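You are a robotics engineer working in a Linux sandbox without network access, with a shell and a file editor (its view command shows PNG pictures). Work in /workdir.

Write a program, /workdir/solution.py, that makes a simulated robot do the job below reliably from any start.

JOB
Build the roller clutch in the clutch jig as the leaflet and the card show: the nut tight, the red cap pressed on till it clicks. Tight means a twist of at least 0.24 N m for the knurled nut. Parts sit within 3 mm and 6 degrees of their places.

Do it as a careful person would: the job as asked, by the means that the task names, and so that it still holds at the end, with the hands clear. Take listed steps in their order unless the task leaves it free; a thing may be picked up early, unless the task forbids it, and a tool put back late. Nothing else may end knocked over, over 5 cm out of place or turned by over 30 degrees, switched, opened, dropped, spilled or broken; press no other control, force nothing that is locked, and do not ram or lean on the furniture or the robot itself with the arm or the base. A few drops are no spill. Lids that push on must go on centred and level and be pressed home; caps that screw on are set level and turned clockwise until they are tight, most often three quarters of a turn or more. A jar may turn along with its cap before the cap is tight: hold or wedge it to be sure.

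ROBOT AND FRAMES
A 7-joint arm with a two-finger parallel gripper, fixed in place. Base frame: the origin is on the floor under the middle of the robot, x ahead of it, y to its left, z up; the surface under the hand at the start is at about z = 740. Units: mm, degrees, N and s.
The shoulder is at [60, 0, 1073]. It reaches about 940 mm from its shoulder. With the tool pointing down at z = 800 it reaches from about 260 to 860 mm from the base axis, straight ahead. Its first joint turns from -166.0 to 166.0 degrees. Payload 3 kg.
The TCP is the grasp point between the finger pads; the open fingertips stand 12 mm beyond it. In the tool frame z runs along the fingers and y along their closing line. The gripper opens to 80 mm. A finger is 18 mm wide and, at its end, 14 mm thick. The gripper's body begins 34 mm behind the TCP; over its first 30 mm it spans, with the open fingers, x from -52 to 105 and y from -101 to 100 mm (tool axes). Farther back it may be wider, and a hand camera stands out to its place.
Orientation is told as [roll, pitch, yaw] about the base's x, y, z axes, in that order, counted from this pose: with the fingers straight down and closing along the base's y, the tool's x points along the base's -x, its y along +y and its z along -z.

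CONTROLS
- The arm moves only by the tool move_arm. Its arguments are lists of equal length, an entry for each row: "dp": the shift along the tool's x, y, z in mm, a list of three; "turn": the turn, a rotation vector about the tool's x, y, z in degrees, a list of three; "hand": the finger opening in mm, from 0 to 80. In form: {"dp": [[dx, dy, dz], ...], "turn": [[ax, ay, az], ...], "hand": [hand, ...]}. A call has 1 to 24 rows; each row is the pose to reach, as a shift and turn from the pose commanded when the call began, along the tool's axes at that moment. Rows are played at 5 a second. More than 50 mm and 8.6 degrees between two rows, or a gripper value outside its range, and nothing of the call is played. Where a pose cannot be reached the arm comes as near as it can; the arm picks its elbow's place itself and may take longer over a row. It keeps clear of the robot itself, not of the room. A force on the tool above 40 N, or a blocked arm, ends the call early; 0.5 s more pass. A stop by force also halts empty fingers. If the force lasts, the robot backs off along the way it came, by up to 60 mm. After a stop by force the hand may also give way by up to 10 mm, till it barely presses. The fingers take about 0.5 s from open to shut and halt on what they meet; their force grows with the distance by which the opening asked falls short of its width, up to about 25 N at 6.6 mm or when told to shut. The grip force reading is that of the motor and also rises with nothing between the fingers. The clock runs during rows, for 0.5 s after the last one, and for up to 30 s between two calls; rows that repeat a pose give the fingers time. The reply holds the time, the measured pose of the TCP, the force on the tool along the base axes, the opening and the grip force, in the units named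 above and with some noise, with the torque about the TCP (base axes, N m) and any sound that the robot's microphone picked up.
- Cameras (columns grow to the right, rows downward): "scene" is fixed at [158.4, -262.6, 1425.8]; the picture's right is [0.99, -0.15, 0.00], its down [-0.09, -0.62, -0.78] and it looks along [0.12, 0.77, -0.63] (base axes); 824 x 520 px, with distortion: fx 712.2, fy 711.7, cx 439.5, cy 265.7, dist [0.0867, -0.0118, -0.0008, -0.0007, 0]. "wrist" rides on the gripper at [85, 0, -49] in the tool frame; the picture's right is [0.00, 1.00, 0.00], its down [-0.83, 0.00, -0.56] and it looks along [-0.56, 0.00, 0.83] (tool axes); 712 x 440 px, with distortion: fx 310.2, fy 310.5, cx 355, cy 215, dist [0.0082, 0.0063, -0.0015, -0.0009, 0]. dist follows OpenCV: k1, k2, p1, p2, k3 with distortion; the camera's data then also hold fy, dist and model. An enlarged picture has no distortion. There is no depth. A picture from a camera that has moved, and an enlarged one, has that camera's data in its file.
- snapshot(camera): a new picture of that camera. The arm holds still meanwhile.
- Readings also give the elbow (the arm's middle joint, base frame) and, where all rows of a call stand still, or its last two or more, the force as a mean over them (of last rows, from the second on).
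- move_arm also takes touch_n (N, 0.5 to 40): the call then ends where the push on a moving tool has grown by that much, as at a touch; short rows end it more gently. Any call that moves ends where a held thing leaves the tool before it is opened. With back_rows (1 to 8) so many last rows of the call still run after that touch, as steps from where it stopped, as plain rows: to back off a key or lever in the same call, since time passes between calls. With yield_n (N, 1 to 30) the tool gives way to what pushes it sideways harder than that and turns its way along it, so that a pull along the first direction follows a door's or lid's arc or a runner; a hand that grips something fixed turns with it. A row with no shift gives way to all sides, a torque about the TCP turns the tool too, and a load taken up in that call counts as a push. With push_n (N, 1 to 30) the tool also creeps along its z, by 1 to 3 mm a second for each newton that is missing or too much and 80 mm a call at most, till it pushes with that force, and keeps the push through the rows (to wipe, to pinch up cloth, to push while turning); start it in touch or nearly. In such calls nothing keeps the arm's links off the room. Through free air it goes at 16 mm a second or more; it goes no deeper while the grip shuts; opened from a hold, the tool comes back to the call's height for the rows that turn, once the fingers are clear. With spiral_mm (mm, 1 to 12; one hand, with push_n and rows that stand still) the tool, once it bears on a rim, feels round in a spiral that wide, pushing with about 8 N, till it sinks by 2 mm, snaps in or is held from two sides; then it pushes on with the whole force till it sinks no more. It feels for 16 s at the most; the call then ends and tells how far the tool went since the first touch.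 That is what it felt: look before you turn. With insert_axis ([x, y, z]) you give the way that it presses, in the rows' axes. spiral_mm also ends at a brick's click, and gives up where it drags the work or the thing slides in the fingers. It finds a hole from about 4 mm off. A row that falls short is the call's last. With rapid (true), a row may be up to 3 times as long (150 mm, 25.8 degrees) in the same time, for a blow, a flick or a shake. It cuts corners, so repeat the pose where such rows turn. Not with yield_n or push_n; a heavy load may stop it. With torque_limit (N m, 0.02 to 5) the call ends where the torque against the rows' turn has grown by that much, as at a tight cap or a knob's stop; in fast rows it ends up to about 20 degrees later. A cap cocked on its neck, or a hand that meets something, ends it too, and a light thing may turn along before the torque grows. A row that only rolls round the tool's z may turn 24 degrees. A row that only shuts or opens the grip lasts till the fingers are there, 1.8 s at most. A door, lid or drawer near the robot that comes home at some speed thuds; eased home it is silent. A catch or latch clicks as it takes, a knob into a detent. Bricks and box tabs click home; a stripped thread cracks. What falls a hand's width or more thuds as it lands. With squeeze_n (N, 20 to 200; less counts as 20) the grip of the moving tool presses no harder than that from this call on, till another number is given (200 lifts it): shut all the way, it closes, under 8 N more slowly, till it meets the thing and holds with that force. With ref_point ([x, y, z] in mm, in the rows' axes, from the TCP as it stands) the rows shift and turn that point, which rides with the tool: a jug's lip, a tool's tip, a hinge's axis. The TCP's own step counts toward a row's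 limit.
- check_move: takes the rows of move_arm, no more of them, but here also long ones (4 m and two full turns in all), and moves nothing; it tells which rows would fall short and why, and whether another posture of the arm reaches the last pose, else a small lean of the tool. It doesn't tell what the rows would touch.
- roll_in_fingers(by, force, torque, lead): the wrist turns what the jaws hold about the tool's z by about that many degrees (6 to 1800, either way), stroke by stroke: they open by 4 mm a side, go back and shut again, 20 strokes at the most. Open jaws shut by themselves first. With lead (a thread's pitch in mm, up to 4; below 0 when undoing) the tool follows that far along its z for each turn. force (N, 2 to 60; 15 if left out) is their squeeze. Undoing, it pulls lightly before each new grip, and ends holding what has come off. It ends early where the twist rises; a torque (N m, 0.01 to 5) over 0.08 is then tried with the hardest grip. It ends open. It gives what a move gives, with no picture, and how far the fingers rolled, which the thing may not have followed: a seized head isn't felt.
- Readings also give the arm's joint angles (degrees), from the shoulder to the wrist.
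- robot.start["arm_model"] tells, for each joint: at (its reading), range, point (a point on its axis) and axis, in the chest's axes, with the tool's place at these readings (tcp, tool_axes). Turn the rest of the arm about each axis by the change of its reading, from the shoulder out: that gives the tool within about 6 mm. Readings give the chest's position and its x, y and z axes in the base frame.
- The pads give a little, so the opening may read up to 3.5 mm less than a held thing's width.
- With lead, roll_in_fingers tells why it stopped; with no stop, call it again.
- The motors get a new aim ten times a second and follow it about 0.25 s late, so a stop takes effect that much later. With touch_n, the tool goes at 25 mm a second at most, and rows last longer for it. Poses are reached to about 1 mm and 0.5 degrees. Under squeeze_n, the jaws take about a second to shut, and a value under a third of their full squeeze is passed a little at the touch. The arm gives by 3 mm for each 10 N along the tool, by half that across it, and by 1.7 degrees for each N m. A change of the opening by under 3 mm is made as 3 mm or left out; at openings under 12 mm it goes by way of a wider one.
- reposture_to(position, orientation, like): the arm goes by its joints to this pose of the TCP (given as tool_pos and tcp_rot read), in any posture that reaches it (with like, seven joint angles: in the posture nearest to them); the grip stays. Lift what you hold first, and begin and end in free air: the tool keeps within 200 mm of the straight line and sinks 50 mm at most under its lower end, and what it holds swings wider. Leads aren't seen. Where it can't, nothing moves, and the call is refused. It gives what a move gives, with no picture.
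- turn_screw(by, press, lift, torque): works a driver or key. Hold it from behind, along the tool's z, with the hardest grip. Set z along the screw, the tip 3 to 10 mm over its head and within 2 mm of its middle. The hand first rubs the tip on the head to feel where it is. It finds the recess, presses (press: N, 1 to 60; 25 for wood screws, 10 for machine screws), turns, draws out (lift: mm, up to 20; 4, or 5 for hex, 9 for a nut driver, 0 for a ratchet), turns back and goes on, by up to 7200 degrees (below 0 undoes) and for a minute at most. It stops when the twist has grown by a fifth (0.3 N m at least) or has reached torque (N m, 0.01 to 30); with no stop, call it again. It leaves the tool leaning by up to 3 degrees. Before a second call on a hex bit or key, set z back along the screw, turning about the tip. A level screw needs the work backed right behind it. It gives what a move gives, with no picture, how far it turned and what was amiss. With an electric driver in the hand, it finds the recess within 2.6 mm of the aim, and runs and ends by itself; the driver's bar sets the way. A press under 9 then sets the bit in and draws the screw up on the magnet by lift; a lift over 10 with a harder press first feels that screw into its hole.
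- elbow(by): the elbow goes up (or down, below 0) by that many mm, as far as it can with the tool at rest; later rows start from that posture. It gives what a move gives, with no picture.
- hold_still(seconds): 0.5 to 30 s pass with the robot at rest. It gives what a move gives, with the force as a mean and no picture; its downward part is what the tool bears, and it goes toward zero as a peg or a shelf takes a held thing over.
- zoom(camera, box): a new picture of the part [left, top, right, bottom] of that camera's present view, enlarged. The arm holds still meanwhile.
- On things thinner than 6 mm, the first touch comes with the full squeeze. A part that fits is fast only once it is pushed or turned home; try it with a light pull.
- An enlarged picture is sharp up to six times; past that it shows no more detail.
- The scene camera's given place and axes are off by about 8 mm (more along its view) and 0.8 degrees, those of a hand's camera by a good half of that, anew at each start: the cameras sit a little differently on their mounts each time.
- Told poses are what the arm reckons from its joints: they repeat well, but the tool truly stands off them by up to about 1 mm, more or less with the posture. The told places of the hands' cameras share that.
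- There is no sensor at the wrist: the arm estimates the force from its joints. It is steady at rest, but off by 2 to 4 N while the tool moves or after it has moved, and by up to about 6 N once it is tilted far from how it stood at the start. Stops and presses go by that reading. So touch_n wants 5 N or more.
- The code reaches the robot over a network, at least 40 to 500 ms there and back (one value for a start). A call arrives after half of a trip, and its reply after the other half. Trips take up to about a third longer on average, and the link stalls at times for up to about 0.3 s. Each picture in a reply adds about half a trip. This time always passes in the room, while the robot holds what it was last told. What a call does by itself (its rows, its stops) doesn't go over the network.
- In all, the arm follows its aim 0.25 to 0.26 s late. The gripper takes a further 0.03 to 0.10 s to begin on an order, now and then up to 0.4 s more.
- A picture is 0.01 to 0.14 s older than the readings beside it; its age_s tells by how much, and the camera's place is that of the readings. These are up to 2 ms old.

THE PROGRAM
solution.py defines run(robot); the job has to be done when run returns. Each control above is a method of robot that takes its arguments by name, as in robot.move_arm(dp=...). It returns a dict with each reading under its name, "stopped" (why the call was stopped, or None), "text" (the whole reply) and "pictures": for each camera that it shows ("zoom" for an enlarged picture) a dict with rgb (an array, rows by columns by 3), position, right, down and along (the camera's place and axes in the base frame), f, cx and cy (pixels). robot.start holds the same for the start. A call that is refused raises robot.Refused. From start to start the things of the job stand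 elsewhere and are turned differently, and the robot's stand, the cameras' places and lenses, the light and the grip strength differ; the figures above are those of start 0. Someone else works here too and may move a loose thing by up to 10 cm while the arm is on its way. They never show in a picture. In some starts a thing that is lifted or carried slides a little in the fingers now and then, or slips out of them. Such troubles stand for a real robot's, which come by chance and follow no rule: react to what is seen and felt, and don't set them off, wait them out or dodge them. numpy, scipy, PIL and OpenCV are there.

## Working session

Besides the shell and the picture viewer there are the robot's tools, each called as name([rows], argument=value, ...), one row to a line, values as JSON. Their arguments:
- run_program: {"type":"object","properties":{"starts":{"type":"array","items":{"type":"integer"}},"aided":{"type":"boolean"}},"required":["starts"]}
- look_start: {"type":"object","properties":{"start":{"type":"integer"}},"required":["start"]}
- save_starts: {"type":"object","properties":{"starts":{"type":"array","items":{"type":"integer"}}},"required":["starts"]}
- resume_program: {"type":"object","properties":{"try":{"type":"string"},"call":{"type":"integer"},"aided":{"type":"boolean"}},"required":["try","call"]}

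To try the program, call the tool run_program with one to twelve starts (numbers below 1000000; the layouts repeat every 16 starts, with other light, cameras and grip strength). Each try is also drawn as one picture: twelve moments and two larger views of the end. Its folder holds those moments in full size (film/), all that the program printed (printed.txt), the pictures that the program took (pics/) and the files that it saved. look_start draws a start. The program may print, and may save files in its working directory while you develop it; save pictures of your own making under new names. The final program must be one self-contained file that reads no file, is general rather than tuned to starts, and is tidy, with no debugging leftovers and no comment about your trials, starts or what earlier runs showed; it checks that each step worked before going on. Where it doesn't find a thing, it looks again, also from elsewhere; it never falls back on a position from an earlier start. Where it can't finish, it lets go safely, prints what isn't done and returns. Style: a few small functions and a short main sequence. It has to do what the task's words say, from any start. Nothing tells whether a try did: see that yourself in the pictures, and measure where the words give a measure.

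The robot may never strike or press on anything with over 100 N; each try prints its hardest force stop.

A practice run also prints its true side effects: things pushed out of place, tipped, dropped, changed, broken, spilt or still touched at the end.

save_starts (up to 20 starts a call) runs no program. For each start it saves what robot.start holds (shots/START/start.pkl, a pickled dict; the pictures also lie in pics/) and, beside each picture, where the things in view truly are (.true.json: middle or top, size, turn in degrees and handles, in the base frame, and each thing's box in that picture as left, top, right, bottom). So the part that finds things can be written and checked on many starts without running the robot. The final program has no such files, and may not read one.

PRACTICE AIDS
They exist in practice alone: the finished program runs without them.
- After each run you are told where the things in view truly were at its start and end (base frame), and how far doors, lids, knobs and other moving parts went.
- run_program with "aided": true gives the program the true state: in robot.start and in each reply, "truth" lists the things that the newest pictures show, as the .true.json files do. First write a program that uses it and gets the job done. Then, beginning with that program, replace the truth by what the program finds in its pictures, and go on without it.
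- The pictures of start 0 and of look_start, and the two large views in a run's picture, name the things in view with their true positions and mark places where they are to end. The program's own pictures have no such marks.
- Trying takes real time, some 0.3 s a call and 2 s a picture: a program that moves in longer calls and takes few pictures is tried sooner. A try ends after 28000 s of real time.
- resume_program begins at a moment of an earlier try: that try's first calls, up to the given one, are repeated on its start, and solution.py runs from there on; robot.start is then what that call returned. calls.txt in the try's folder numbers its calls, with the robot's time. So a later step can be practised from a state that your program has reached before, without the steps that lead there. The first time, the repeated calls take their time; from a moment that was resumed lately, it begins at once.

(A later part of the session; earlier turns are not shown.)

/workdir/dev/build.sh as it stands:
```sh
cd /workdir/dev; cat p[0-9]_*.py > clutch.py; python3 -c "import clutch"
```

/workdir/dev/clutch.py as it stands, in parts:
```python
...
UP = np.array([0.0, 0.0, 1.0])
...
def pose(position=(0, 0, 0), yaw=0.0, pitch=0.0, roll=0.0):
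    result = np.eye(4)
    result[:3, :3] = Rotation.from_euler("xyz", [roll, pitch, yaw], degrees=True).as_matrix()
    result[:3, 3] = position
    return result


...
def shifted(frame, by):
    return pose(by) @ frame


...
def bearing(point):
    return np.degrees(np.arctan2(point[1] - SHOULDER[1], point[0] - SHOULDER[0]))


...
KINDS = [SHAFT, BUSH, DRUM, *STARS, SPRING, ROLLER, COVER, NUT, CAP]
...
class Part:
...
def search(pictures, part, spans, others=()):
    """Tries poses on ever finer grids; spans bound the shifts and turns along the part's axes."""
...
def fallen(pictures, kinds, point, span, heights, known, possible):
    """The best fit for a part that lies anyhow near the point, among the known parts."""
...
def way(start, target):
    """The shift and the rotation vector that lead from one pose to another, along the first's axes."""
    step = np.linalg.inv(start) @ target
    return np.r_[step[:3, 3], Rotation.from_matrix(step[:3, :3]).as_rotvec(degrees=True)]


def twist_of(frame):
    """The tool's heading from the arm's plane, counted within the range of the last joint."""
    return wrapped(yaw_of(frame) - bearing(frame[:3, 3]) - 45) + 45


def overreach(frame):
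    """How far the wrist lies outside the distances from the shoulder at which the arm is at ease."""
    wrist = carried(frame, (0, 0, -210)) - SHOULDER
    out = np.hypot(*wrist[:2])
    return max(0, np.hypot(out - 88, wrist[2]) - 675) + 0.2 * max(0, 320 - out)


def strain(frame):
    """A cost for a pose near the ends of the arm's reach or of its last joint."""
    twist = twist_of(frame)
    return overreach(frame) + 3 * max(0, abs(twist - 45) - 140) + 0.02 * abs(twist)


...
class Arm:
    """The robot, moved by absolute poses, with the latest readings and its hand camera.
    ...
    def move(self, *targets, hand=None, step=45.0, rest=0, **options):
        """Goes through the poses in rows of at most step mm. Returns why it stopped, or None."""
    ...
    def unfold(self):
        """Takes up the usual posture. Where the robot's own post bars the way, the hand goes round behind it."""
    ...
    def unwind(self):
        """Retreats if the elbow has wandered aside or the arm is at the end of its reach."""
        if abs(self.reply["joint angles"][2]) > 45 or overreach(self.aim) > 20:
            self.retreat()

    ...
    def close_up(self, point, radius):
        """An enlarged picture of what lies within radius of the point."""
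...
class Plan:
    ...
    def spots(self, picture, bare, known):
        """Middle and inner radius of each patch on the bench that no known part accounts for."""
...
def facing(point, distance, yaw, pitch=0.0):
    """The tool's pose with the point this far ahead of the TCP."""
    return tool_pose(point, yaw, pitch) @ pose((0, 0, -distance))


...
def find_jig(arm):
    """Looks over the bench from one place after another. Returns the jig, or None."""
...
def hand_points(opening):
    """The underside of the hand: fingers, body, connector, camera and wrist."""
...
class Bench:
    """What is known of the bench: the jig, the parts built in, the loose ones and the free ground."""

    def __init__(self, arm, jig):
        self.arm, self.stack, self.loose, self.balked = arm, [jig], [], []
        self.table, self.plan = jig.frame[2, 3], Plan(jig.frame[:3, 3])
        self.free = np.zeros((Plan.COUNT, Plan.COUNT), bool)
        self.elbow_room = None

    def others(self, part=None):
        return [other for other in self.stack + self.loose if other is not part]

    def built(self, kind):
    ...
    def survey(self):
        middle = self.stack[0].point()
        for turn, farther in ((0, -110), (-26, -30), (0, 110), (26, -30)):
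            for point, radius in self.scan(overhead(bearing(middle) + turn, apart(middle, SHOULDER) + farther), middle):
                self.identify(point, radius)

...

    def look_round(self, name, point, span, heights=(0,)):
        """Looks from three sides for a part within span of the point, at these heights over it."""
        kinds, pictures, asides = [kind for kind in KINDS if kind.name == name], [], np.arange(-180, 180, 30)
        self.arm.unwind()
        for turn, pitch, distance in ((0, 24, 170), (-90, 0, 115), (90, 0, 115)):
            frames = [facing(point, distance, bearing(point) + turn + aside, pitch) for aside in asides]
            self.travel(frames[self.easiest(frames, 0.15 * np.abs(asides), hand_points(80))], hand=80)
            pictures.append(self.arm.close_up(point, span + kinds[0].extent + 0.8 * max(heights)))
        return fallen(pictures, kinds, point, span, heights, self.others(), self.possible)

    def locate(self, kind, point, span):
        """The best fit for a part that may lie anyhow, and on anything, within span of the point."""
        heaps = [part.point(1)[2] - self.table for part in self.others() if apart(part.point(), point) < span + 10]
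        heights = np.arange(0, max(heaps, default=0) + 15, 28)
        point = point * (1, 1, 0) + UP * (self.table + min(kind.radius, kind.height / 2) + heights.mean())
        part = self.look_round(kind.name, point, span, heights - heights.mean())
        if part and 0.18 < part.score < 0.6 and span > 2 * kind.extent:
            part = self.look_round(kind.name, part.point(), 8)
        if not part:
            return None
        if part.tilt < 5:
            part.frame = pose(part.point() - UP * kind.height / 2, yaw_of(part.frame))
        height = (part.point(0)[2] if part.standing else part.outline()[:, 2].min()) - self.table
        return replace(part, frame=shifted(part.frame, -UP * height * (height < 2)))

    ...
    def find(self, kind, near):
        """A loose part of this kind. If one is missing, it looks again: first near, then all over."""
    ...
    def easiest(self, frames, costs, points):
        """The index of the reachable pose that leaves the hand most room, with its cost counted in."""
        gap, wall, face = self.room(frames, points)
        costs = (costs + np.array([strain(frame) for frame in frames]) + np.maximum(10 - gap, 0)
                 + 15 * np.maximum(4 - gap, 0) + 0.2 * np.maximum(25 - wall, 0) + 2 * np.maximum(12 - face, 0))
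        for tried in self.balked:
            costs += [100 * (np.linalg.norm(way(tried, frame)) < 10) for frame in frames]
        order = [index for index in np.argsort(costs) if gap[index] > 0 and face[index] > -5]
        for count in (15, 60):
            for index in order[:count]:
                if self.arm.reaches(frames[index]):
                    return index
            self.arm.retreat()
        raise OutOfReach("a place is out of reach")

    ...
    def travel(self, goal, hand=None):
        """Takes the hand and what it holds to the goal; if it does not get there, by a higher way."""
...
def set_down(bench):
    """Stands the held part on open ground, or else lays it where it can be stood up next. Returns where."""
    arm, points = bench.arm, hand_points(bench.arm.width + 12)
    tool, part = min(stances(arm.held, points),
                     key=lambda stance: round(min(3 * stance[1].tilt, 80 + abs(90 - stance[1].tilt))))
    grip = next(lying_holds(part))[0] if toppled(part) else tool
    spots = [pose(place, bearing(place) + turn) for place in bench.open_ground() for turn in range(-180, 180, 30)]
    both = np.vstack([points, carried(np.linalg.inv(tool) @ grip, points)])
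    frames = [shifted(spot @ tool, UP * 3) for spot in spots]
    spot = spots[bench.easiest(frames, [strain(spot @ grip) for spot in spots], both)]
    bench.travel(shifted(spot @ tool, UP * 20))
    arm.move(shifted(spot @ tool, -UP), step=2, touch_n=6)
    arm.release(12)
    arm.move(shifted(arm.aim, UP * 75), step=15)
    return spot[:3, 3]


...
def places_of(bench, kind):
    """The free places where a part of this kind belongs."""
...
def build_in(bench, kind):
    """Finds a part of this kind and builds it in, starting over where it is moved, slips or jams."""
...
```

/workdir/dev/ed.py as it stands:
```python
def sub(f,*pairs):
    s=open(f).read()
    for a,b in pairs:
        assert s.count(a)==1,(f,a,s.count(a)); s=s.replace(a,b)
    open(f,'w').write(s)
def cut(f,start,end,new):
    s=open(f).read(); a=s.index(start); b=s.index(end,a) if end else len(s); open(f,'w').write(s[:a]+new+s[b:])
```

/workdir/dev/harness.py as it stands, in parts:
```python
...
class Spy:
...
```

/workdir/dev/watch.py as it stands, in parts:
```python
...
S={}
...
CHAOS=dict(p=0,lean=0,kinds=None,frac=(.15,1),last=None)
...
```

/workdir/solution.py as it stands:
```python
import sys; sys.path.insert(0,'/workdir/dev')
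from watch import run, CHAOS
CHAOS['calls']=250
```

```bash
cd /workdir/dev; python3 - <<'E'
from ed import *
sub('p7_job.py',('''    spot = spots[bench.easiest(frames, [strain(spot @ grip) for spot in spots], both)]
    bench.travel(shifted(spot @ tool, UP * 20))
    arm.move(shifted(spot @ tool, -UP), step=2, touch_n=6)
''','''    index = bench.easiest(frames, [strain(spot @ grip) for spot in spots], both)
    bench.tried.append(frames[index])
    goal = shifted(spots[index] @ tool, -UP)
    bench.travel(shifted(goal, UP * 21))
    for force in (6, 8, 8):                     # a leaning tool may feel a touch in free air
        if arm.frame[2, 3] > goal[2, 3] + 2:
            arm.move(goal, step=2, touch_n=force)
'''),("    return spot[:3, 3]\n","    return spots[index][:3, 3]\n"))
sub('p6_bench.py',("for tried in self.balked:","for before in self.balked:"),("way(tried, frame)","way(before, frame)"),
('''    """What is known of the bench: the jig, the parts built in, the loose ones and the free ground."""''',
'''    """What is known of the bench: the jig, the parts built in, the loose ones and the free ground.

    tried holds poses of the tool that are better not taken a second time.
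    """'''))
E
sed -i 's/\.balked/.tried/g' p6_bench.py p7_job.py; sh build.sh; awk 'length>120' clutch.py; grep -n "touch_n" clutch.py; sed -i "s/=250/=9999/" ../solution.py; echo "CHAOS['last']=1" >> ../solution.py
cat > ft.py <<'E'
import glob,re,sys,collections
# false touches: stopped early in touch moves
C=collections.Counter()
for f in glob.glob('/workdir/runs/0[2-9]*/log.txt'):
    for l in open(f):
        m=re.search(r"'n': (\d+), .*'touch_n': (\d+)\} -> \[.*?\] \[(.*?)\] F \[(.*?)\].*?(stopped in row (\d+): the force|$)",l)
        if m:
            n,t=int(m[1]),int(m[2]); p=abs(float(m[3].split(',')[1])); F=[float(x) for x in m[4].split(',')]
            C[t,'lean' if p>20 else 'up','early' if m[6] and int(m[6])<n-1 and F[2]<2.5 else 'ok']+=1
for k in sorted(C): print(k,C[k],end='; ')
E
python3 ft.py
```

```text
1155:    if arm.move(goal, step=6, touch_n=8) and arm.frame[2, 3] > goal[2, 3] + 2:
1196:            arm.move(goal, step=2, touch_n=force)
1261:    arm.move(goal, step=5, touch_n=7)
1268:        arm.move(aside, step=2.5, touch_n=10)
1387:        arm.move(over_axis(bench, CAP.seat + CAP.height - 12), step=1.5, touch_n=force)
1415:            arm.move(shifted(arm.aim, UP * (bench.table - arm.aim[2, 3])), step=4, touch_n=6)
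(6, 'lean', 'early') 7; (6, 'lean', 'ok') 76; (6, 'up', 'early') 4; (6, 'up', 'ok') 25; (7, 'lean', 'ok') 16; (7, 'up', 'early') 3; (7, 'up', 'ok') 929; (8, 'lean', 'ok') 109; (8, 'up', 'ok') 1145; (10, 'up', 'early') 42; (10, 'up', 'ok') 74; (15, 'up', 'early') 17; (15, 'up', 'ok') 28; 
```

run_program(starts=[117], aided=true)

```text
start 117: the program ran to its end; ended at 391 s after 290 calls; force stops 0; side effects: none; picture: runs/066_start117/film.png
truly, at the start (base frame, mm): clutch shaft middle [593.0, 390.0, 780.0], turned 99.0 degrees; bronze bush middle [654.0, 275.0, 744.0], turned 104.0 degrees; clutch drum middle [537.0, 488.0, 755.0], turned 75.0 degrees; cam star middle [384.0, 427.0, 750.0], turned -62.0 degrees; rubber spring middle [444.0, 340.0, 750.0], turned -88.0 degrees; steel roller middle [535.0, 162.0, 750.0], turned 61.0 degrees; rubber spring middle [417.0, 132.0, 750.0], turned -144.0 degrees; steel roller middle [535.0, 65.0, 750.0], turned -32.0 degrees; rubber spring middle [511.0, 286.0, 750.0], turned 96.0 degrees; steel roller middle [418.0, 16.0, 750.0], turned 117.0 degrees; rubber spring middle [363.0, 185.0, 750.0], turned -56.0 degrees; steel roller middle [505.0, 350.0, 750.0], turned -180.0 degrees; clutch cover middle [616.0, 11.0, 746.0], turned 135.0 degrees; knurled nut middle [479.0, 151.0, 745.0], turned 168.0 degrees; thread cap middle [576.0, 273.0, 747.0], turned 41.0 degrees; clutch leaflet middle [805.0, 209.0, 873.0], turned -92.0 degrees
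truly, at the end (base frame, mm): clutch shaft middle [502.0, 225.0, 790.0], turned 90.0 degrees; clutch drum middle [502.0, 225.0, 788.0], turned 59.0 degrees; steel roller middle [498.0, 197.0, 788.0], turned 29.0 degrees; rubber spring middle [511.0, 197.0, 788.0], turned 97.0 degrees; clutch cover middle [502.0, 226.0, 805.0], turned 165.0 degrees; knurled nut middle [502.0, 225.0, 828.0], turned 107.0 degrees; thread cap middle [576.0, 273.0, 747.0], turned 41.0 degrees; clutch leaflet middle [805.0, 209.0, 873.0], turned -92.0 degrees; clutch card middle [711.0, 552.0, 829.0], turned -127.0 degrees
event: (end of practice)
Not done: (end of practice). Not built in: thread cap.
```

```bash
cd /workdir; cp dev/p*.py dev/clutch.py dev_bak4/; cat > solution.py <<'E'
import sys; sys.path.insert(0,'/workdir/dev')
from watch import run, CHAOS
CHAOS.update(p=0.0,spring=0.45,roller=0.45,lean=0.7,frac=(.15,.8),last=1)
E
cat dev/drops.py | head -30
```

```text
import sys,re,glob
for f in sorted(sum([glob.glob(f'/workdir/runs/{p}_start*/log.txt') for p in sys.argv[1:]],[])):
    L=open(f).read().split('\n')
    for i,l in enumerate(L):
        if l.startswith('EVENT Dropped') and 'purpose' not in l:
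            prev=[x for x in L[:i] if x.startswith('  #') and '->' in x][-1]
            take=[j for j,x in enumerate(L[:i]) if x.startswith('TAKE True')][-1]
            t0=float(re.search(r' t([\d.]+)',[x for x in L[:take] if x.startswith('  #') and '->' in x][-1]).group(1)); t1=float(re.search(r' t([\d.]+)',prev).group(1))
            nxt=[x for x in L[i:] if x.startswith('LOCATE ') or x.startswith('TAKE')][:1]
            print(f.split('/')[-2],l[18:].split(' slip')[0],'dt %.1f'%(t1-t0),re.search(r'-> (\[.*?\])',prev).group(1),'from',re.search(r'\[.*?\]',L[take]).group(0),'|',nxt and nxt[0][:100])
```

run_program(starts=[117,7,2,11], aided=true)

```text
start 117: the program ran to its end; ended at 867 s after 479 calls; force stops 0; side effects: none; picture: runs/067_start117/film.png
truly, at the start (base frame, mm): clutch shaft middle [593.0, 390.0, 780.0], turned 99.0 degrees; bronze bush middle [654.0, 275.0, 744.0], turned 104.0 degrees; clutch drum middle [537.0, 488.0, 755.0], turned 75.0 degrees; cam star middle [384.0, 427.0, 750.0], turned -62.0 degrees; rubber spring middle [444.0, 340.0, 750.0], turned -88.0 degrees; steel roller middle [535.0, 162.0, 750.0], turned 61.0 degrees; rubber spring middle [417.0, 132.0, 750.0], turned -144.0 degrees; steel roller middle [535.0, 65.0, 750.0], turned -32.0 degrees; rubber spring middle [511.0, 286.0, 750.0], turned 96.0 degrees; steel roller middle [418.0, 16.0, 750.0], turned 117.0 degrees; rubber spring middle [363.0, 185.0, 750.0], turned -56.0 degrees; steel roller middle [505.0, 350.0, 750.0], turned -180.0 degrees; clutch cover middle [616.0, 11.0, 746.0], turned 135.0 degrees; knurled nut middle [479.0, 151.0, 745.0], turned 168.0 degrees; thread cap middle [576.0, 273.0, 747.0], turned 41.0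 degrees; clutch leaflet middle [805.0, 209.0, 873.0], turned -92.0 degrees
truly, at the end (base frame, mm): clutch shaft middle [502.0, 225.0, 790.0], turned 90.0 degrees; clutch drum middle [503.0, 225.0, 788.0], turned 61.0 degrees; steel roller middle [497.0, 198.0, 788.0], turned 115.0 degrees; rubber spring middle [511.0, 198.0, 788.0], turned 96.0 degrees; clutch cover middle [503.0, 226.0, 805.0], turned 165.0 degrees; knurled nut middle [502.0, 225.0, 828.0], turned 107.0 degrees; thread cap middle [576.0, 273.0, 747.0], turned 41.0 degrees; clutch leaflet middle [805.0, 209.0, 873.0], turned -92.0 degrees; clutch card middle [711.0, 552.0, 829.0], turned -127.0 degrees
chaos spring 6; chaos roller 6; chaos roller 2; chaos roller 4; event: (end of practice)
Not done: (end of practice). Not built in: thread cap.

start 7: the program ran to its end; ended at 1588 s after 741 calls; force stops 0; side effects: none; picture: runs/067_start7/film.png
truly, at the start (base frame, mm): clutch shaft middle [389.0, 314.0, 780.0], turned -45.0 degrees; bronze bush middle [409.0, 153.0, 744.0], turned 8.0 degrees; clutch drum middle [640.0, 298.0, 755.0], turned -79.0 degrees; cam star middle [511.0, 392.0, 750.0], turned 0.0 degrees; rubber spring middle [604.0, -149.0, 750.0], turned -53.0 degrees; steel roller middle [545.0, -114.0, 750.0], turned 93.0 degrees; rubber spring middle [545.0, 293.0, 750.0], turned -148.0 degrees; steel roller middle [672.0, -161.0, 750.0], turned -38.0 degrees; rubber spring middle [671.0, 10.0, 750.0], turned -137.0 degrees; steel roller middle [473.0, 163.0, 750.0], turned -177.0 degrees; rubber spring middle [635.0, -83.0, 750.0], turned -153.0 degrees; steel roller middle [616.0, 32.0, 750.0], turned 93.0 degrees; clutch cover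 middle [467.0, -57.0, 746.0], turned 22.0 degrees; knurled nut middle [677.0, 121.0, 745.0], turned -176.0 degrees; thread cap middle [631.0, 119.0, 747.0], turned -1.0 degrees; grey plug middle [369.0, 588.0, 747.0], turned -90.0 degrees
truly, at the end (base frame, mm): clutch shaft middle [552.0, 125.0, 790.0], turned -90.0 degrees; clutch drum middle [552.0, 126.0, 788.0], turned -94.0 degrees; steel roller middle [548.0, 98.0, 788.0], turned -132.0 degrees; clutch cover middle [552.0, 126.0, 805.0], turned 52.0 degrees; knurled nut middle [552.0, 125.0, 828.0], turned 169.0 degrees; thread cap middle [631.0, 119.0, 747.0], turned -1.0 degrees; clutch leaflet middle [852.0, 82.0, 873.0], turned -88.0 degrees
chaos spring 6; chaos spring 2; chaos spring 4; chaos roller 4; chaos roller 3; event: (end of practice)
Not done: (end of practice). Not built in: thread cap.

start 2: the program ran to its end; ended at 665 s after 394 calls; force stops 0; side effects: none; picture: runs/067_start2/film.png
truly, at the start (base frame, mm): clutch shaft middle [644.0, -71.0, 780.0], turned 18.0 degrees; bronze bush middle [579.0, -310.0, 744.0], turned 37.0 degrees; clutch drum middle [519.0, -174.0, 755.0], turned 79.0 degrees; cam star middle [327.0, -238.0, 750.0], turned -141.0 degrees; rubber spring middle [378.0, -115.0, 750.0], turned 49.0 degrees; steel roller middle [363.0, -399.0, 750.0], turned -160.0 degrees; rubber spring middle [396.0, -156.0, 750.0], turned -32.0 degrees; steel roller middle [376.0, -296.0, 750.0], turned 97.0 degrees; rubber spring middle [213.0, -369.0, 750.0], turned 37.0 degrees; steel roller middle [510.0, -389.0, 750.0], turned 15.0 degrees; rubber spring middle [192.0, -344.0, 750.0], turned 19.0 degrees; steel roller middle [251.0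, -443.0, 750.0], turned 50.0 degrees; clutch cover middle [399.0, -537.0, 746.0], turned 141.0 degrees; knurled nut middle [160.0, -377.0, 745.0], turned 130.0 degrees; thread cap middle [423.0, -87.0, 747.0], turned -63.0 degrees; clutch card middle [754.0, -274.0, 829.0], turned -167.0 degrees
truly, at the end (base frame, mm): clutch shaft middle [443.0, -338.0, 790.0], turned -45.0 degrees; clutch drum middle [444.0, -338.0, 788.0], turned 66.0 degrees; cam star middle [444.0, -338.0, 789.0], turned -135.0 degrees; clutch cover middle [444.0, -338.0, 805.0], turned 156.0 degrees; knurled nut middle [443.0, -338.0, 828.0], turned 161.0 degrees; thread cap middle [423.0, -87.0, 747.0], turned -63.0 degrees; clutch leaflet middle [618.0, -613.0, 873.0], turned -131.0 degrees; clutch card middle [754.0, -274.0, 829.0], turned -167.0 degrees
chaos roller 4; chaos roller 6; event: (end of practice)
Not done: (end of practice). Not built in: thread cap.

start 11: the program ran to its end; ended at 800 s after 530 calls; force stops 0; side effects: none; picture: runs/067_start11/film.png
truly, at the start (base frame, mm): clutch shaft middle [328.0, 695.0, 780.0], turned 13.0 degrees; bronze bush middle [50.0, 710.0, 744.0], turned 72.0 degrees; clutch drum middle [169.0, 780.0, 755.0], turned 32.0 degrees; cam star middle [191.0, 378.0, 750.0], turned 133.0 degrees; rubber spring middle [95.0, 540.0, 750.0], turned -22.0 degrees; steel roller middle [395.0, 582.0, 750.0], turned -120.0 degrees; rubber spring middle [432.0, 445.0, 750.0], turned 38.0 degrees; steel roller middle [399.0, 509.0, 750.0], turned 133.0 degrees; rubber spring middle [311.0, 636.0, 750.0], turned -143.0 degrees; steel roller middle [381.0, 622.0, 750.0], turned 169.0 degrees; rubber spring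 middle [442.0, 331.0, 750.0], turned 120.0 degrees; steel roller middle [504.0, 508.0, 750.0], turned -134.0 degrees; clutch cover middle [183.0, 600.0, 746.0], turned -66.0 degrees; knurled nut middle [161.0, 467.0, 745.0], turned 134.0 degrees; thread cap middle [533.0, 406.0, 747.0], turned -135.0 degrees; grey lead middle [-46.0, 855.0, 743.0]
truly, at the end (base frame, mm): clutch shaft middle [303.0, 549.0, 790.0], turned 45.0 degrees; bronze bush middle [303.0, 550.0, 774.0], turned 27.0 degrees; clutch drum middle [160.0, 862.0, 755.0], turned 34.0 degrees; cam star middle [191.0, 378.0, 750.0], turned 133.0 degrees; steel roller middle [395.0, 582.0, 750.0], turned -120.0 degrees; rubber spring middle [432.0, 445.0, 750.0], turned 38.0 degrees; steel roller middle [399.0, 509.0, 750.0], turned 133.0 degrees; rubber spring middle [311.0, 636.0, 750.0], turned -143.0 degrees; steel roller middle [381.0, 622.0, 750.0], turned 169.0 degrees; rubber spring middle [442.0, 331.0, 750.0], turned 120.0 degrees; steel roller middle [504.0, 508.0, 750.0], turned -134.0 degrees; clutch cover middle [183.0, 600.0, 746.0], turned -66.0 degrees; thread cap middle [533.0, 406.0, 747.0], turned -135.0 degrees; clutch leaflet middle [518.0, 768.0, 873.0], turned -44.0 degrees
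event: the clutch drum was not found
Not done: the clutch drum was not found. Not built in: clutch drum, cam star, rubber spring, rubber spring, rubber spring, rubber spring, steel roller, steel roller, steel roller, steel roller, clutch cover, knurled nut, thread cap.
```

```bash
cd /workdir; grep -v "measure\|^  #" runs/067_start11/log.txt | sed -n '/INSPECT True bronze/,$p' | grep -v "IDENT.*None" | cut -c1-175 | head -42; grep -c "^TAKE" runs/067_start11/log.txt
```

```text
INSPECT True bronze bush [ 0.2   0.53 29.76] ypr [89.96  0.    0.  ] s0.71 | T [303.0, 550.0, 774.0] y27.0 t0 z[770.0, 779.0]
EASIEST [141.55 751.51 766.2 ] twist 51 lean 0 room [ 50.    85.91 109.71] strain 1.0 cost 0.0
SIGHT True clutch drum [168.62 780.22 740.7 ] ypr [-0.  0.  0.] s0.76 | T [169.0, 780.0, 755.0] y32.0 t0 z[740.0, 770.0]
SIGHT False clutch drum [168.62 780.22 740.7 ] ypr [-0.  0.  0.] s0.76 | T [160.0, 862.0, 755.0] y34.0 t0 z[740.0, 770.0]
TAKE False clutch drum [168.62 780.22 740.7 ] ypr [-0.  0.  0.] s0.76 held None
IDENT [161.96 879.41 740.7 ] 44.3 cam star [191.17 377.21 740.7 ] ypr [43.05 -0.   -0.  ] s0.68 | T [191.0, 378.0, 750.0] y133.0 t0 z[740.0, 759.0]
EASIEST [120.72 823.91 911.  ] twist 148 lean 24 room [ 50.    65.05 163.82] strain 3.0 cost 22.5
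EVENT OutOfReach a place is out of reach
EVENT OutOfReach a place is out of reach
EASIEST [104.54 754.24 911.  ] twist 115 lean 24 room [ 50.   133.21 231.97] strain 2.3 cost 18.0
EASIEST [168.62 780.22 870.7 ] twist -30 lean 0 room [ 50.    99.32 169.12] strain 25.4 cost 9.0
EASIEST [168.62 780.22 870.7 ] twist 90 lean 0 room [ 50.   60.  125.6] strain 26.6 cost 0.0
FALLEN clutch drum [168.62 780.22 755.7 ] 55 [0.] cpu 44 (np.float64(0.32), 4)
LOCATE [164.  854.5 765. ] tilt 0 s0.32 | T [160.0, 862.0, 755.0] y34.0 t0 z[740.0, 770.0]
EASIEST [357.83 590.28 953.  ] twist -27 lean 24 room [ 50.    56.57 169.08] strain 0.5 cost 4.5
EASIEST [302.05 549.42 912.7 ] twist -90 lean 0 room [ 50.  111.8 194.2] strain 1.8 cost 0.0
EASIEST [302.05 549.42 912.7 ] twist 60 lean 0 room [ 50.   111.61 194.01] strain 1.2 cost 4.5
FALLEN clutch drum [302.05 549.42 797.7 ] 65 [-42. -14.  14.  42.] cpu 43 (np.float64(0.18), 79)
LOCATE [273.5 572.1 793. ] tilt 79 s0.18 | T [160.0, 862.0, 755.0] y34.0 t0 z[740.0, 770.0]
EASIEST [188.28 823.27 778.88] twist 144 lean 32 room [50.   33.94 84.49] strain 2.9 cost 14.8
SIGHT False clutch drum [163.98 854.52 749.98] ypr [-120.21    0.      0.  ] s0.32 | T [160.0, 862.0, 755.0] y34.0 t0 z[740.0, 770.0]
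TAKE False clutch drum [163.98 854.52 749.98] ypr [-120.21    0.      0.  ] s0.32 held None
EASIEST [115.06 817.67 911.  ] twist 148 lean 24 room [ 50.    73.76 172.52] strain 3.0 cost 22.5
EVENT OutOfReach a place is out of reach
EVENT OutOfReach a place is out of reach
EASIEST [122.43 799.26 911.  ] twist 148 lean 24 room [ 50.    82.46 181.23] strain 3.0 cost 22.5
EVENT OutOfReach a place is out of reach
EASIEST [357.83 590.28 953.  ] twist -27 lean 24 room [ 50.    56.57 169.08] strain 0.5 cost 4.5
EASIEST [302.05 549.42 912.7 ] twist -90 lean 0 room [ 50.  111.8 194.2] strain 1.8 cost 0.0
EASIEST [302.05 549.42 912.7 ] twist 60 lean 0 room [ 50.   111.61 194.01] strain 1.2 cost 4.5
FALLEN clutch drum [302.05 549.42 797.7 ] 65 [-42. -14.  14.  42.] cpu 46 (np.float64(0.17), 78)
LOCATE [325.6 529.4 808.6] tilt 78 s0.17 | T [160.0, 862.0, 755.0] y34.0 t0 z[740.0, 770.0]
EASIEST [127.86 778.57 911.  ] twist 147 lean 24 room [ 50.    95.27 194.04] strain 2.9 cost 22.5
EVENT OutOfReach a place is out of reach
EASIEST [109.5  827.34 911.  ] twist 148 lean 24 room [ 50.    70.46 169.22] strain 3.0 cost 22.5
EVENT OutOfReach a place is out of reach
EASIEST [128.27 830.25 911.  ] twist 148 lean 24 room [ 50.    55.61 154.37] strain 3.0 cost 22.5
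EVENT OutOfReach a place is out of reach
EASIEST [190.86 715.5  911.  ] twist -85 lean 24 room [ 50.    67.88 161.25] strain 1.7 cost 13.5
EASIEST [121.96 721.41 870.7 ] twist -90 lean 0 room [ 50.   137.77 203.37] strain 1.8 cost 0.0
EASIEST [121.96 721.41 870.7 ] twist 60 lean 0 room [ 50.   123.69 189.29] strain 1.2 cost 4.5
FALLEN clutch drum [121.96 721.41 755.7 ] 42 [0.] cpu 35 (np.float64(0.05), 161)
4
```

```bash
cd /workdir; python3 -c "
import cv2
im=cv2.imread('runs/067_start11/film.png'); cv2.imwrite('pics/a.png',im[600:,:])"
```

```text
(no output)
```

View /workdir/pics/a.png

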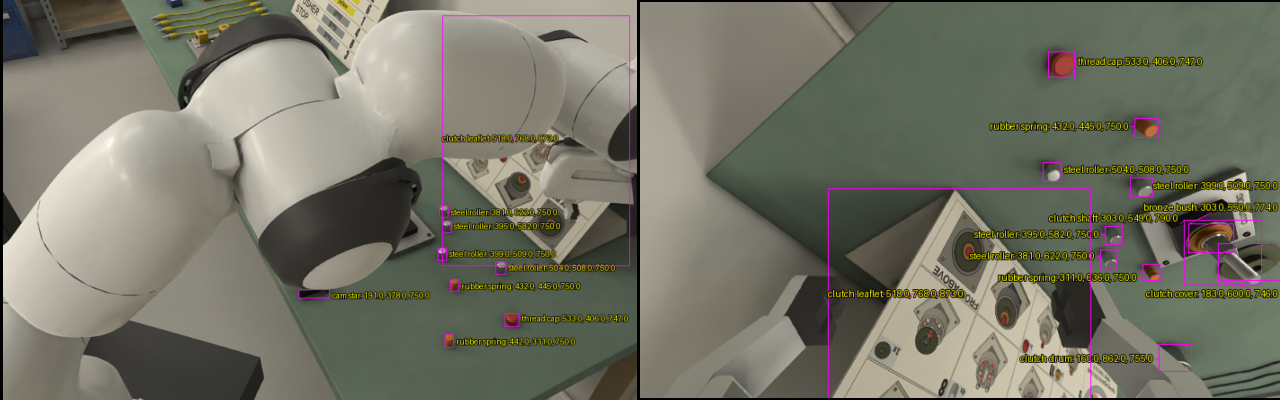

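```bash
cd /workdir/dev; python3 - <<'E'
from ed import *
cut('p6_bench.py','    def look_round(','    def locate(','''    def look_round(self, name, point, span, heights=(0,)):
        """Looks from three sides for a part within span of the point, at these heights over it.
        Far from the robot, the hand leans outward."""
        kinds, pictures = [kind for kind in KINDS if kind.name == name], []
        options = np.array(list(itertools.product(range(-180, 180, 30), (0, 15, 30))))
        self.arm.unwind()
        for turn, pitch, distance in ((0, 24, 170), (-90, 0, 115), (90, 0, 115)):
            frames = [pose(point, bearing(point), -lean) @ facing((0, 0, 0), distance, turn + aside, pitch)
                      for aside, lean in options]
            self.travel(frames[self.easiest(frames, np.abs(options) @ (0.15, 0.3), hand_points(80))], hand=80)
            pictures.append(self.arm.close_up(point, span + kinds[0].extent + 0.8 * max(heights)))
        return fallen(pictures, kinds, point, span, heights, self.others(), self.possible)

''')
E
sh build.sh; python3 - <<'E'
from clutch import *
p=np.array([160,862,755.])
for lean in (0,15,30): f=pose(p,bearing(p),-lean)@facing((0,0,0),115,90,0); print(f[:3,3].round(),round(overreach(f)),round(twist_of(f)))
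E
grep -n -B1 "^SIGHT False" ../runs/067_start11/log.txt | head -3 | cut -c1-60; grep -B3 "^SIGHT False" ../runs/067_start11/log.txt | grep "  #" | head -2 | cut -c1-80
cat > farx.py <<'E'
from watch import *
def run(robot):
    S['rng']=np.random.default_rng(1); S['done']=set(); S['spy']=spy=Spy(robot)
    arm=C.Arm(spy); arm.unfold(); jig=C.find_jig(arm); b=C.Bench(arm,jig)
    try:
        for k in (C.SHAFT,C.BUSH): b.stack.append(C.Part(k,C.places_of(b,k)[0]))
        b.survey(); b.loose=[p for p in b.loose if p.kind is not C.DRUM]
        b.loose.append(b.find(C.DRUM,np.array([169,780,755.]))) if 0 else b.find(C.DRUM,np.array([169,780,755.]))
        C.build_in(b,C.DRUM); print('built')
    except C.Unfinished as e: print('UNF',e)
    except Exception: print(traceback.format_exc()[-300:])
E
cat > ../solution.py <<'E'
import sys; sys.path.insert(0,'/workdir/dev')
from farx import run
E
```

```text
[160. 862. 870.] 105 90
[157. 832. 866.] 21 90
[153. 805. 855.] 0 90
246-      measure clutch drum [172.41 781.99 740.7 ] ypr [-0
247:SIGHT False clutch drum [168.62 780.22 740.7 ] ypr [-0. 
--
  #89 t139.8 move_a {'n': 3, 'd': [-1.2, -0.1, 57.0], 'h': 19.0} -> [141.0, 752.
  #90 zoom {'camera': 'wrist', 'box': [36, 153, 447, 407]} 
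```

resume_program(try="runs/067_start11", call=89, aided=true)

```text
start 11: the program crashed; ended at 140 s after 0 calls; force stops 0; side effects: none; picture: runs/068_start11/film.png
truly, at the start (base frame, mm): clutch shaft middle [328.0, 695.0, 780.0], turned 13.0 degrees; bronze bush middle [50.0, 710.0, 744.0], turned 72.0 degrees; clutch drum middle [169.0, 780.0, 755.0], turned 32.0 degrees; cam star middle [191.0, 378.0, 750.0], turned 133.0 degrees; rubber spring middle [95.0, 540.0, 750.0], turned -22.0 degrees; steel roller middle [395.0, 582.0, 750.0], turned -120.0 degrees; rubber spring middle [432.0, 445.0, 750.0], turned 38.0 degrees; steel roller middle [399.0, 509.0, 750.0], turned 133.0 degrees; rubber spring middle [311.0, 636.0, 750.0], turned -143.0 degrees; steel roller middle [381.0, 622.0, 750.0], turned 169.0 degrees; rubber spring middle [442.0, 331.0, 750.0], turned 120.0 degrees; steel roller middle [504.0, 508.0, 750.0], turned -134.0 degrees; clutch cover middle [183.0, 600.0, 746.0], turned -66.0 degrees; knurled nut middle [161.0, 467.0, 745.0], turned 134.0 degrees; thread cap middle [533.0, 406.0, 747.0], turned -135.0 degrees; grey lead middle [-46.0, 855.0, 743.0]
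truly, at the end (base frame, mm): clutch shaft middle [303.0, 549.0, 790.0], turned 45.0 degrees; bronze bush middle [303.0, 550.0, 774.0], turned 27.0 degrees; clutch drum middle [160.0, 862.0, 755.0], turned 34.0 degrees; cam star middle [191.0, 378.0, 750.0], turned 133.0 degrees; rubber spring middle [95.0, 540.0, 750.0], turned -22.0 degrees; steel roller middle [395.0, 582.0, 750.0], turned -120.0 degrees; rubber spring middle [432.0, 445.0, 750.0], turned 38.0 degrees; steel roller middle [399.0, 509.0, 750.0], turned 133.0 degrees; rubber spring middle [311.0, 636.0, 750.0], turned -143.0 degrees; steel roller middle [381.0, 622.0, 750.0], turned 169.0 degrees; rubber spring middle [442.0, 331.0, 750.0], turned 120.0 degrees; steel roller middle [504.0, 508.0, 750.0], turned -134.0 degrees; clutch cover middle [183.0, 600.0, 746.0], turned -66.0 degrees; knurled nut middle [161.0, 467.0, 745.0], turned 134.0 degrees; thread cap middle [533.0, 406.0, 747.0], turned -135.0 degrees; grey lead middle [-46.0, 855.0, 743.0]
Traceback (most recent call last):
  File "/workdir/dev/farx.py", line 4, in run
    arm=C.Arm(spy); arm.unfold(); jig=C.find_jig(arm); b=C.Bench(arm,jig)
  File "/workdir/dev/clutch.py", line 608, in __init__
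    self.lens = robot.start["pictures"]["wrist"]
                ~~~~~~~~~~~~~~~~~~~~~~~^^^^^^^^^
KeyError: 'wrist'
```

```bash
cd /workdir/dev; sed -i "s/^    arm=C.Arm(spy); arm.unfold()/    spy.start={**robot.start,'pictures':robot.snapshot(camera='wrist')['pictures']}\n    arm=C.Arm(spy); arm.unfold()/" farx.py
```

```text
(no output)
```

resume_program(try="runs/067_start11", call=89, aided=true)

```text
start 11: the program ran to its end; ended at 331 s after 127 calls; force stops 0; side effects: none; picture: runs/069_start11/film.png
truly, at the start (base frame, mm): clutch shaft middle [328.0, 695.0, 780.0], turned 13.0 degrees; bronze bush middle [50.0, 710.0, 744.0], turned 72.0 degrees; clutch drum middle [169.0, 780.0, 755.0], turned 32.0 degrees; cam star middle [191.0, 378.0, 750.0], turned 133.0 degrees; rubber spring middle [95.0, 540.0, 750.0], turned -22.0 degrees; steel roller middle [395.0, 582.0, 750.0], turned -120.0 degrees; rubber spring middle [432.0, 445.0, 750.0], turned 38.0 degrees; steel roller middle [399.0, 509.0, 750.0], turned 133.0 degrees; rubber spring middle [311.0, 636.0, 750.0], turned -143.0 degrees; steel roller middle [381.0, 622.0, 750.0], turned 169.0 degrees; rubber spring middle [442.0, 331.0, 750.0], turned 120.0 degrees; steel roller middle [504.0, 508.0, 750.0], turned -134.0 degrees; clutch cover middle [183.0, 600.0, 746.0], turned -66.0 degrees; knurled nut middle [161.0, 467.0, 745.0], turned 134.0 degrees; thread cap middle [533.0, 406.0, 747.0], turned -135.0 degrees; grey lead middle [-46.0, 855.0, 743.0]
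truly, at the end (base frame, mm): clutch shaft middle [302.0, 550.0, 790.0], turned 45.0 degrees; bronze bush middle [302.0, 550.0, 774.0], turned 27.0 degrees; clutch drum middle [302.0, 551.0, 788.0], turned -111.0 degrees; cam star middle [191.0, 378.0, 750.0], turned 133.0 degrees; rubber spring middle [95.0, 540.0, 750.0], turned -22.0 degrees; steel roller middle [395.0, 582.0, 750.0], turned -120.0 degrees; rubber spring middle [432.0, 445.0, 750.0], turned 38.0 degrees; steel roller middle [399.0, 509.0, 750.0], turned 133.0 degrees; rubber spring middle [311.0, 636.0, 750.0], turned -143.0 degrees; steel roller middle [381.0, 622.0, 750.0], turned 169.0 degrees; rubber spring middle [442.0, 331.0, 750.0], turned 120.0 degrees; steel roller middle [504.0, 508.0, 750.0], turned -134.0 degrees; clutch cover middle [183.0, 600.0, 746.0], turned -66.0 degrees; knurled nut middle [161.0, 467.0, 745.0], turned 134.0 degrees; thread cap middle [533.0, 406.0, 747.0], turned -135.0 degrees; clutch leaflet middle [518.0, 768.0, 873.0], turned -44.0 degrees
event: the clutch drum slipped out of the fingers
built
```

```bash
cd /workdir; grep -v "measure\|^  #" runs/069_start11/log.txt | sed -n '/SURVEY/,$p' | grep -v "IDENT.*None" | cut -c1-165 | head -24
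```

```text
SURVEY ['spring', 'roller', 'roller', 'roller', 'cover', 'nut', 'spring', 'spring', 'roller', 'spring', 'cap', 'star'] missing ['clutch drum']
IDENT [162.17 877.46 740.7 ] 44.6 clutch drum [160.41 861.05 740.7 ] ypr [-0. -0.  0.] s0.78 | T [160.0, 862.0, 755.0] y34.0 t0 z[740.0, 770.0]
EASIEST [192.06 837.27 769.6 ] twist 159 lean 32 room [50.   20.   66.83] strain 3.2 cost 14.8
SIGHT True clutch drum [159.81 862.59 740.7 ] ypr [-0.  0.  0.] s0.78 | T [160.0, 862.0, 755.0] y34.0 t0 z[740.0, 770.0]
SIGHT True clutch drum [159.92 862.21 740.7 ] ypr [-0.  0.  0.] s0.78 | T [160.0, 862.0, 755.0] y34.0 t0 z[740.0, 770.0]
TAKE True clutch drum [159.85 862.33 740.61] ypr [-0.  0.  0.] s0.78 held clutch drum [-10.98 -39.3   26.93] ypr [180.  32. 180.] s0.00
EASIEST [265.51 564.45 812.36] twist 5 lean 32 room [  5.49  36.77 156.3 ] strain 0.1 cost 0.0
RELEASE 120
EVENT Dropped the clutch drum slipped out of the fingers
IDENT [166.17 863.46 740.7 ] 44.4 cam star [191.19 376.85 740.7 ] ypr [43.07 -0.   -0.  ] s0.69 | T [191.0, 378.0, 750.0] y133.0 t0 z[740.0, 759.0]
EASIEST [225.32 777.95 890.2 ] twist -85 lean 21 room [ 50.    42.   127.29] strain 1.7 cost 22.5
EASIEST [159.15 806.39 855.29] twist -90 lean 0 room [ 50.    73.24 146.88] strain 1.8 cost 9.0
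EASIEST [159.15 806.39 855.29] twist 56 lean -14 room [ 50.    63.66 136.66] strain 1.1 cost 13.5
FALLEN clutch drum [166.17 863.46 755.7 ] 42 [0.] cpu 9 (np.float64(0.76), 0)
LOCATE [168.8 854.3 755.7] tilt 0 s0.76 | T [169.0, 854.0, 755.0] y36.0 t0 z[740.0, 770.0]
EASIEST [193.17 823.15 769.6 ] twist 144 lean 32 room [50.   31.11 77.95] strain 2.9 cost 14.8
SIGHT True clutch drum [169.42 854.62 740.7 ] ypr [ 0.  0. -0.] s0.76 | T [169.0, 854.0, 755.0] y36.0 t0 z[740.0, 770.0]
SIGHT True clutch drum [169.34 854.46 740.7 ] ypr [0. 0. 0.] s0.76 | T [169.0, 854.0, 755.0] y36.0 t0 z[740.0, 770.0]
TAKE True clutch drum [169.38 854.46 740.97] ypr [0. 0. 0.] s0.76 held clutch drum [-11.96 -39.3   27.28] ypr [180.  32. 180.] s0.00
EASIEST [265.34 563.82 813.17] twist 5 lean 32 room [  5.36  36.77 156.63] strain 0.1 cost 0.0
RELEASE 120
REVIEW clutch jig [301.95 549.21 741.09] ypr [-45.05   0.    -0.  ] s0.00
INHAND None clutch drum [0. 0. 0.] ypr [ 0.  0. -0.] s0.00 | T [302.0, 551.0, 861.0] y-111.0 t0 z[846.0, 876.0]
LOWER True off [ 0.38 -0.08  0.13]
```

```bash
cd /workdir; cp dev/p*.py dev/clutch.py dev_bak4/; cp dev/clutch.py solution.py; awk 'length>120' solution.py
```

```text
(no output)
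```

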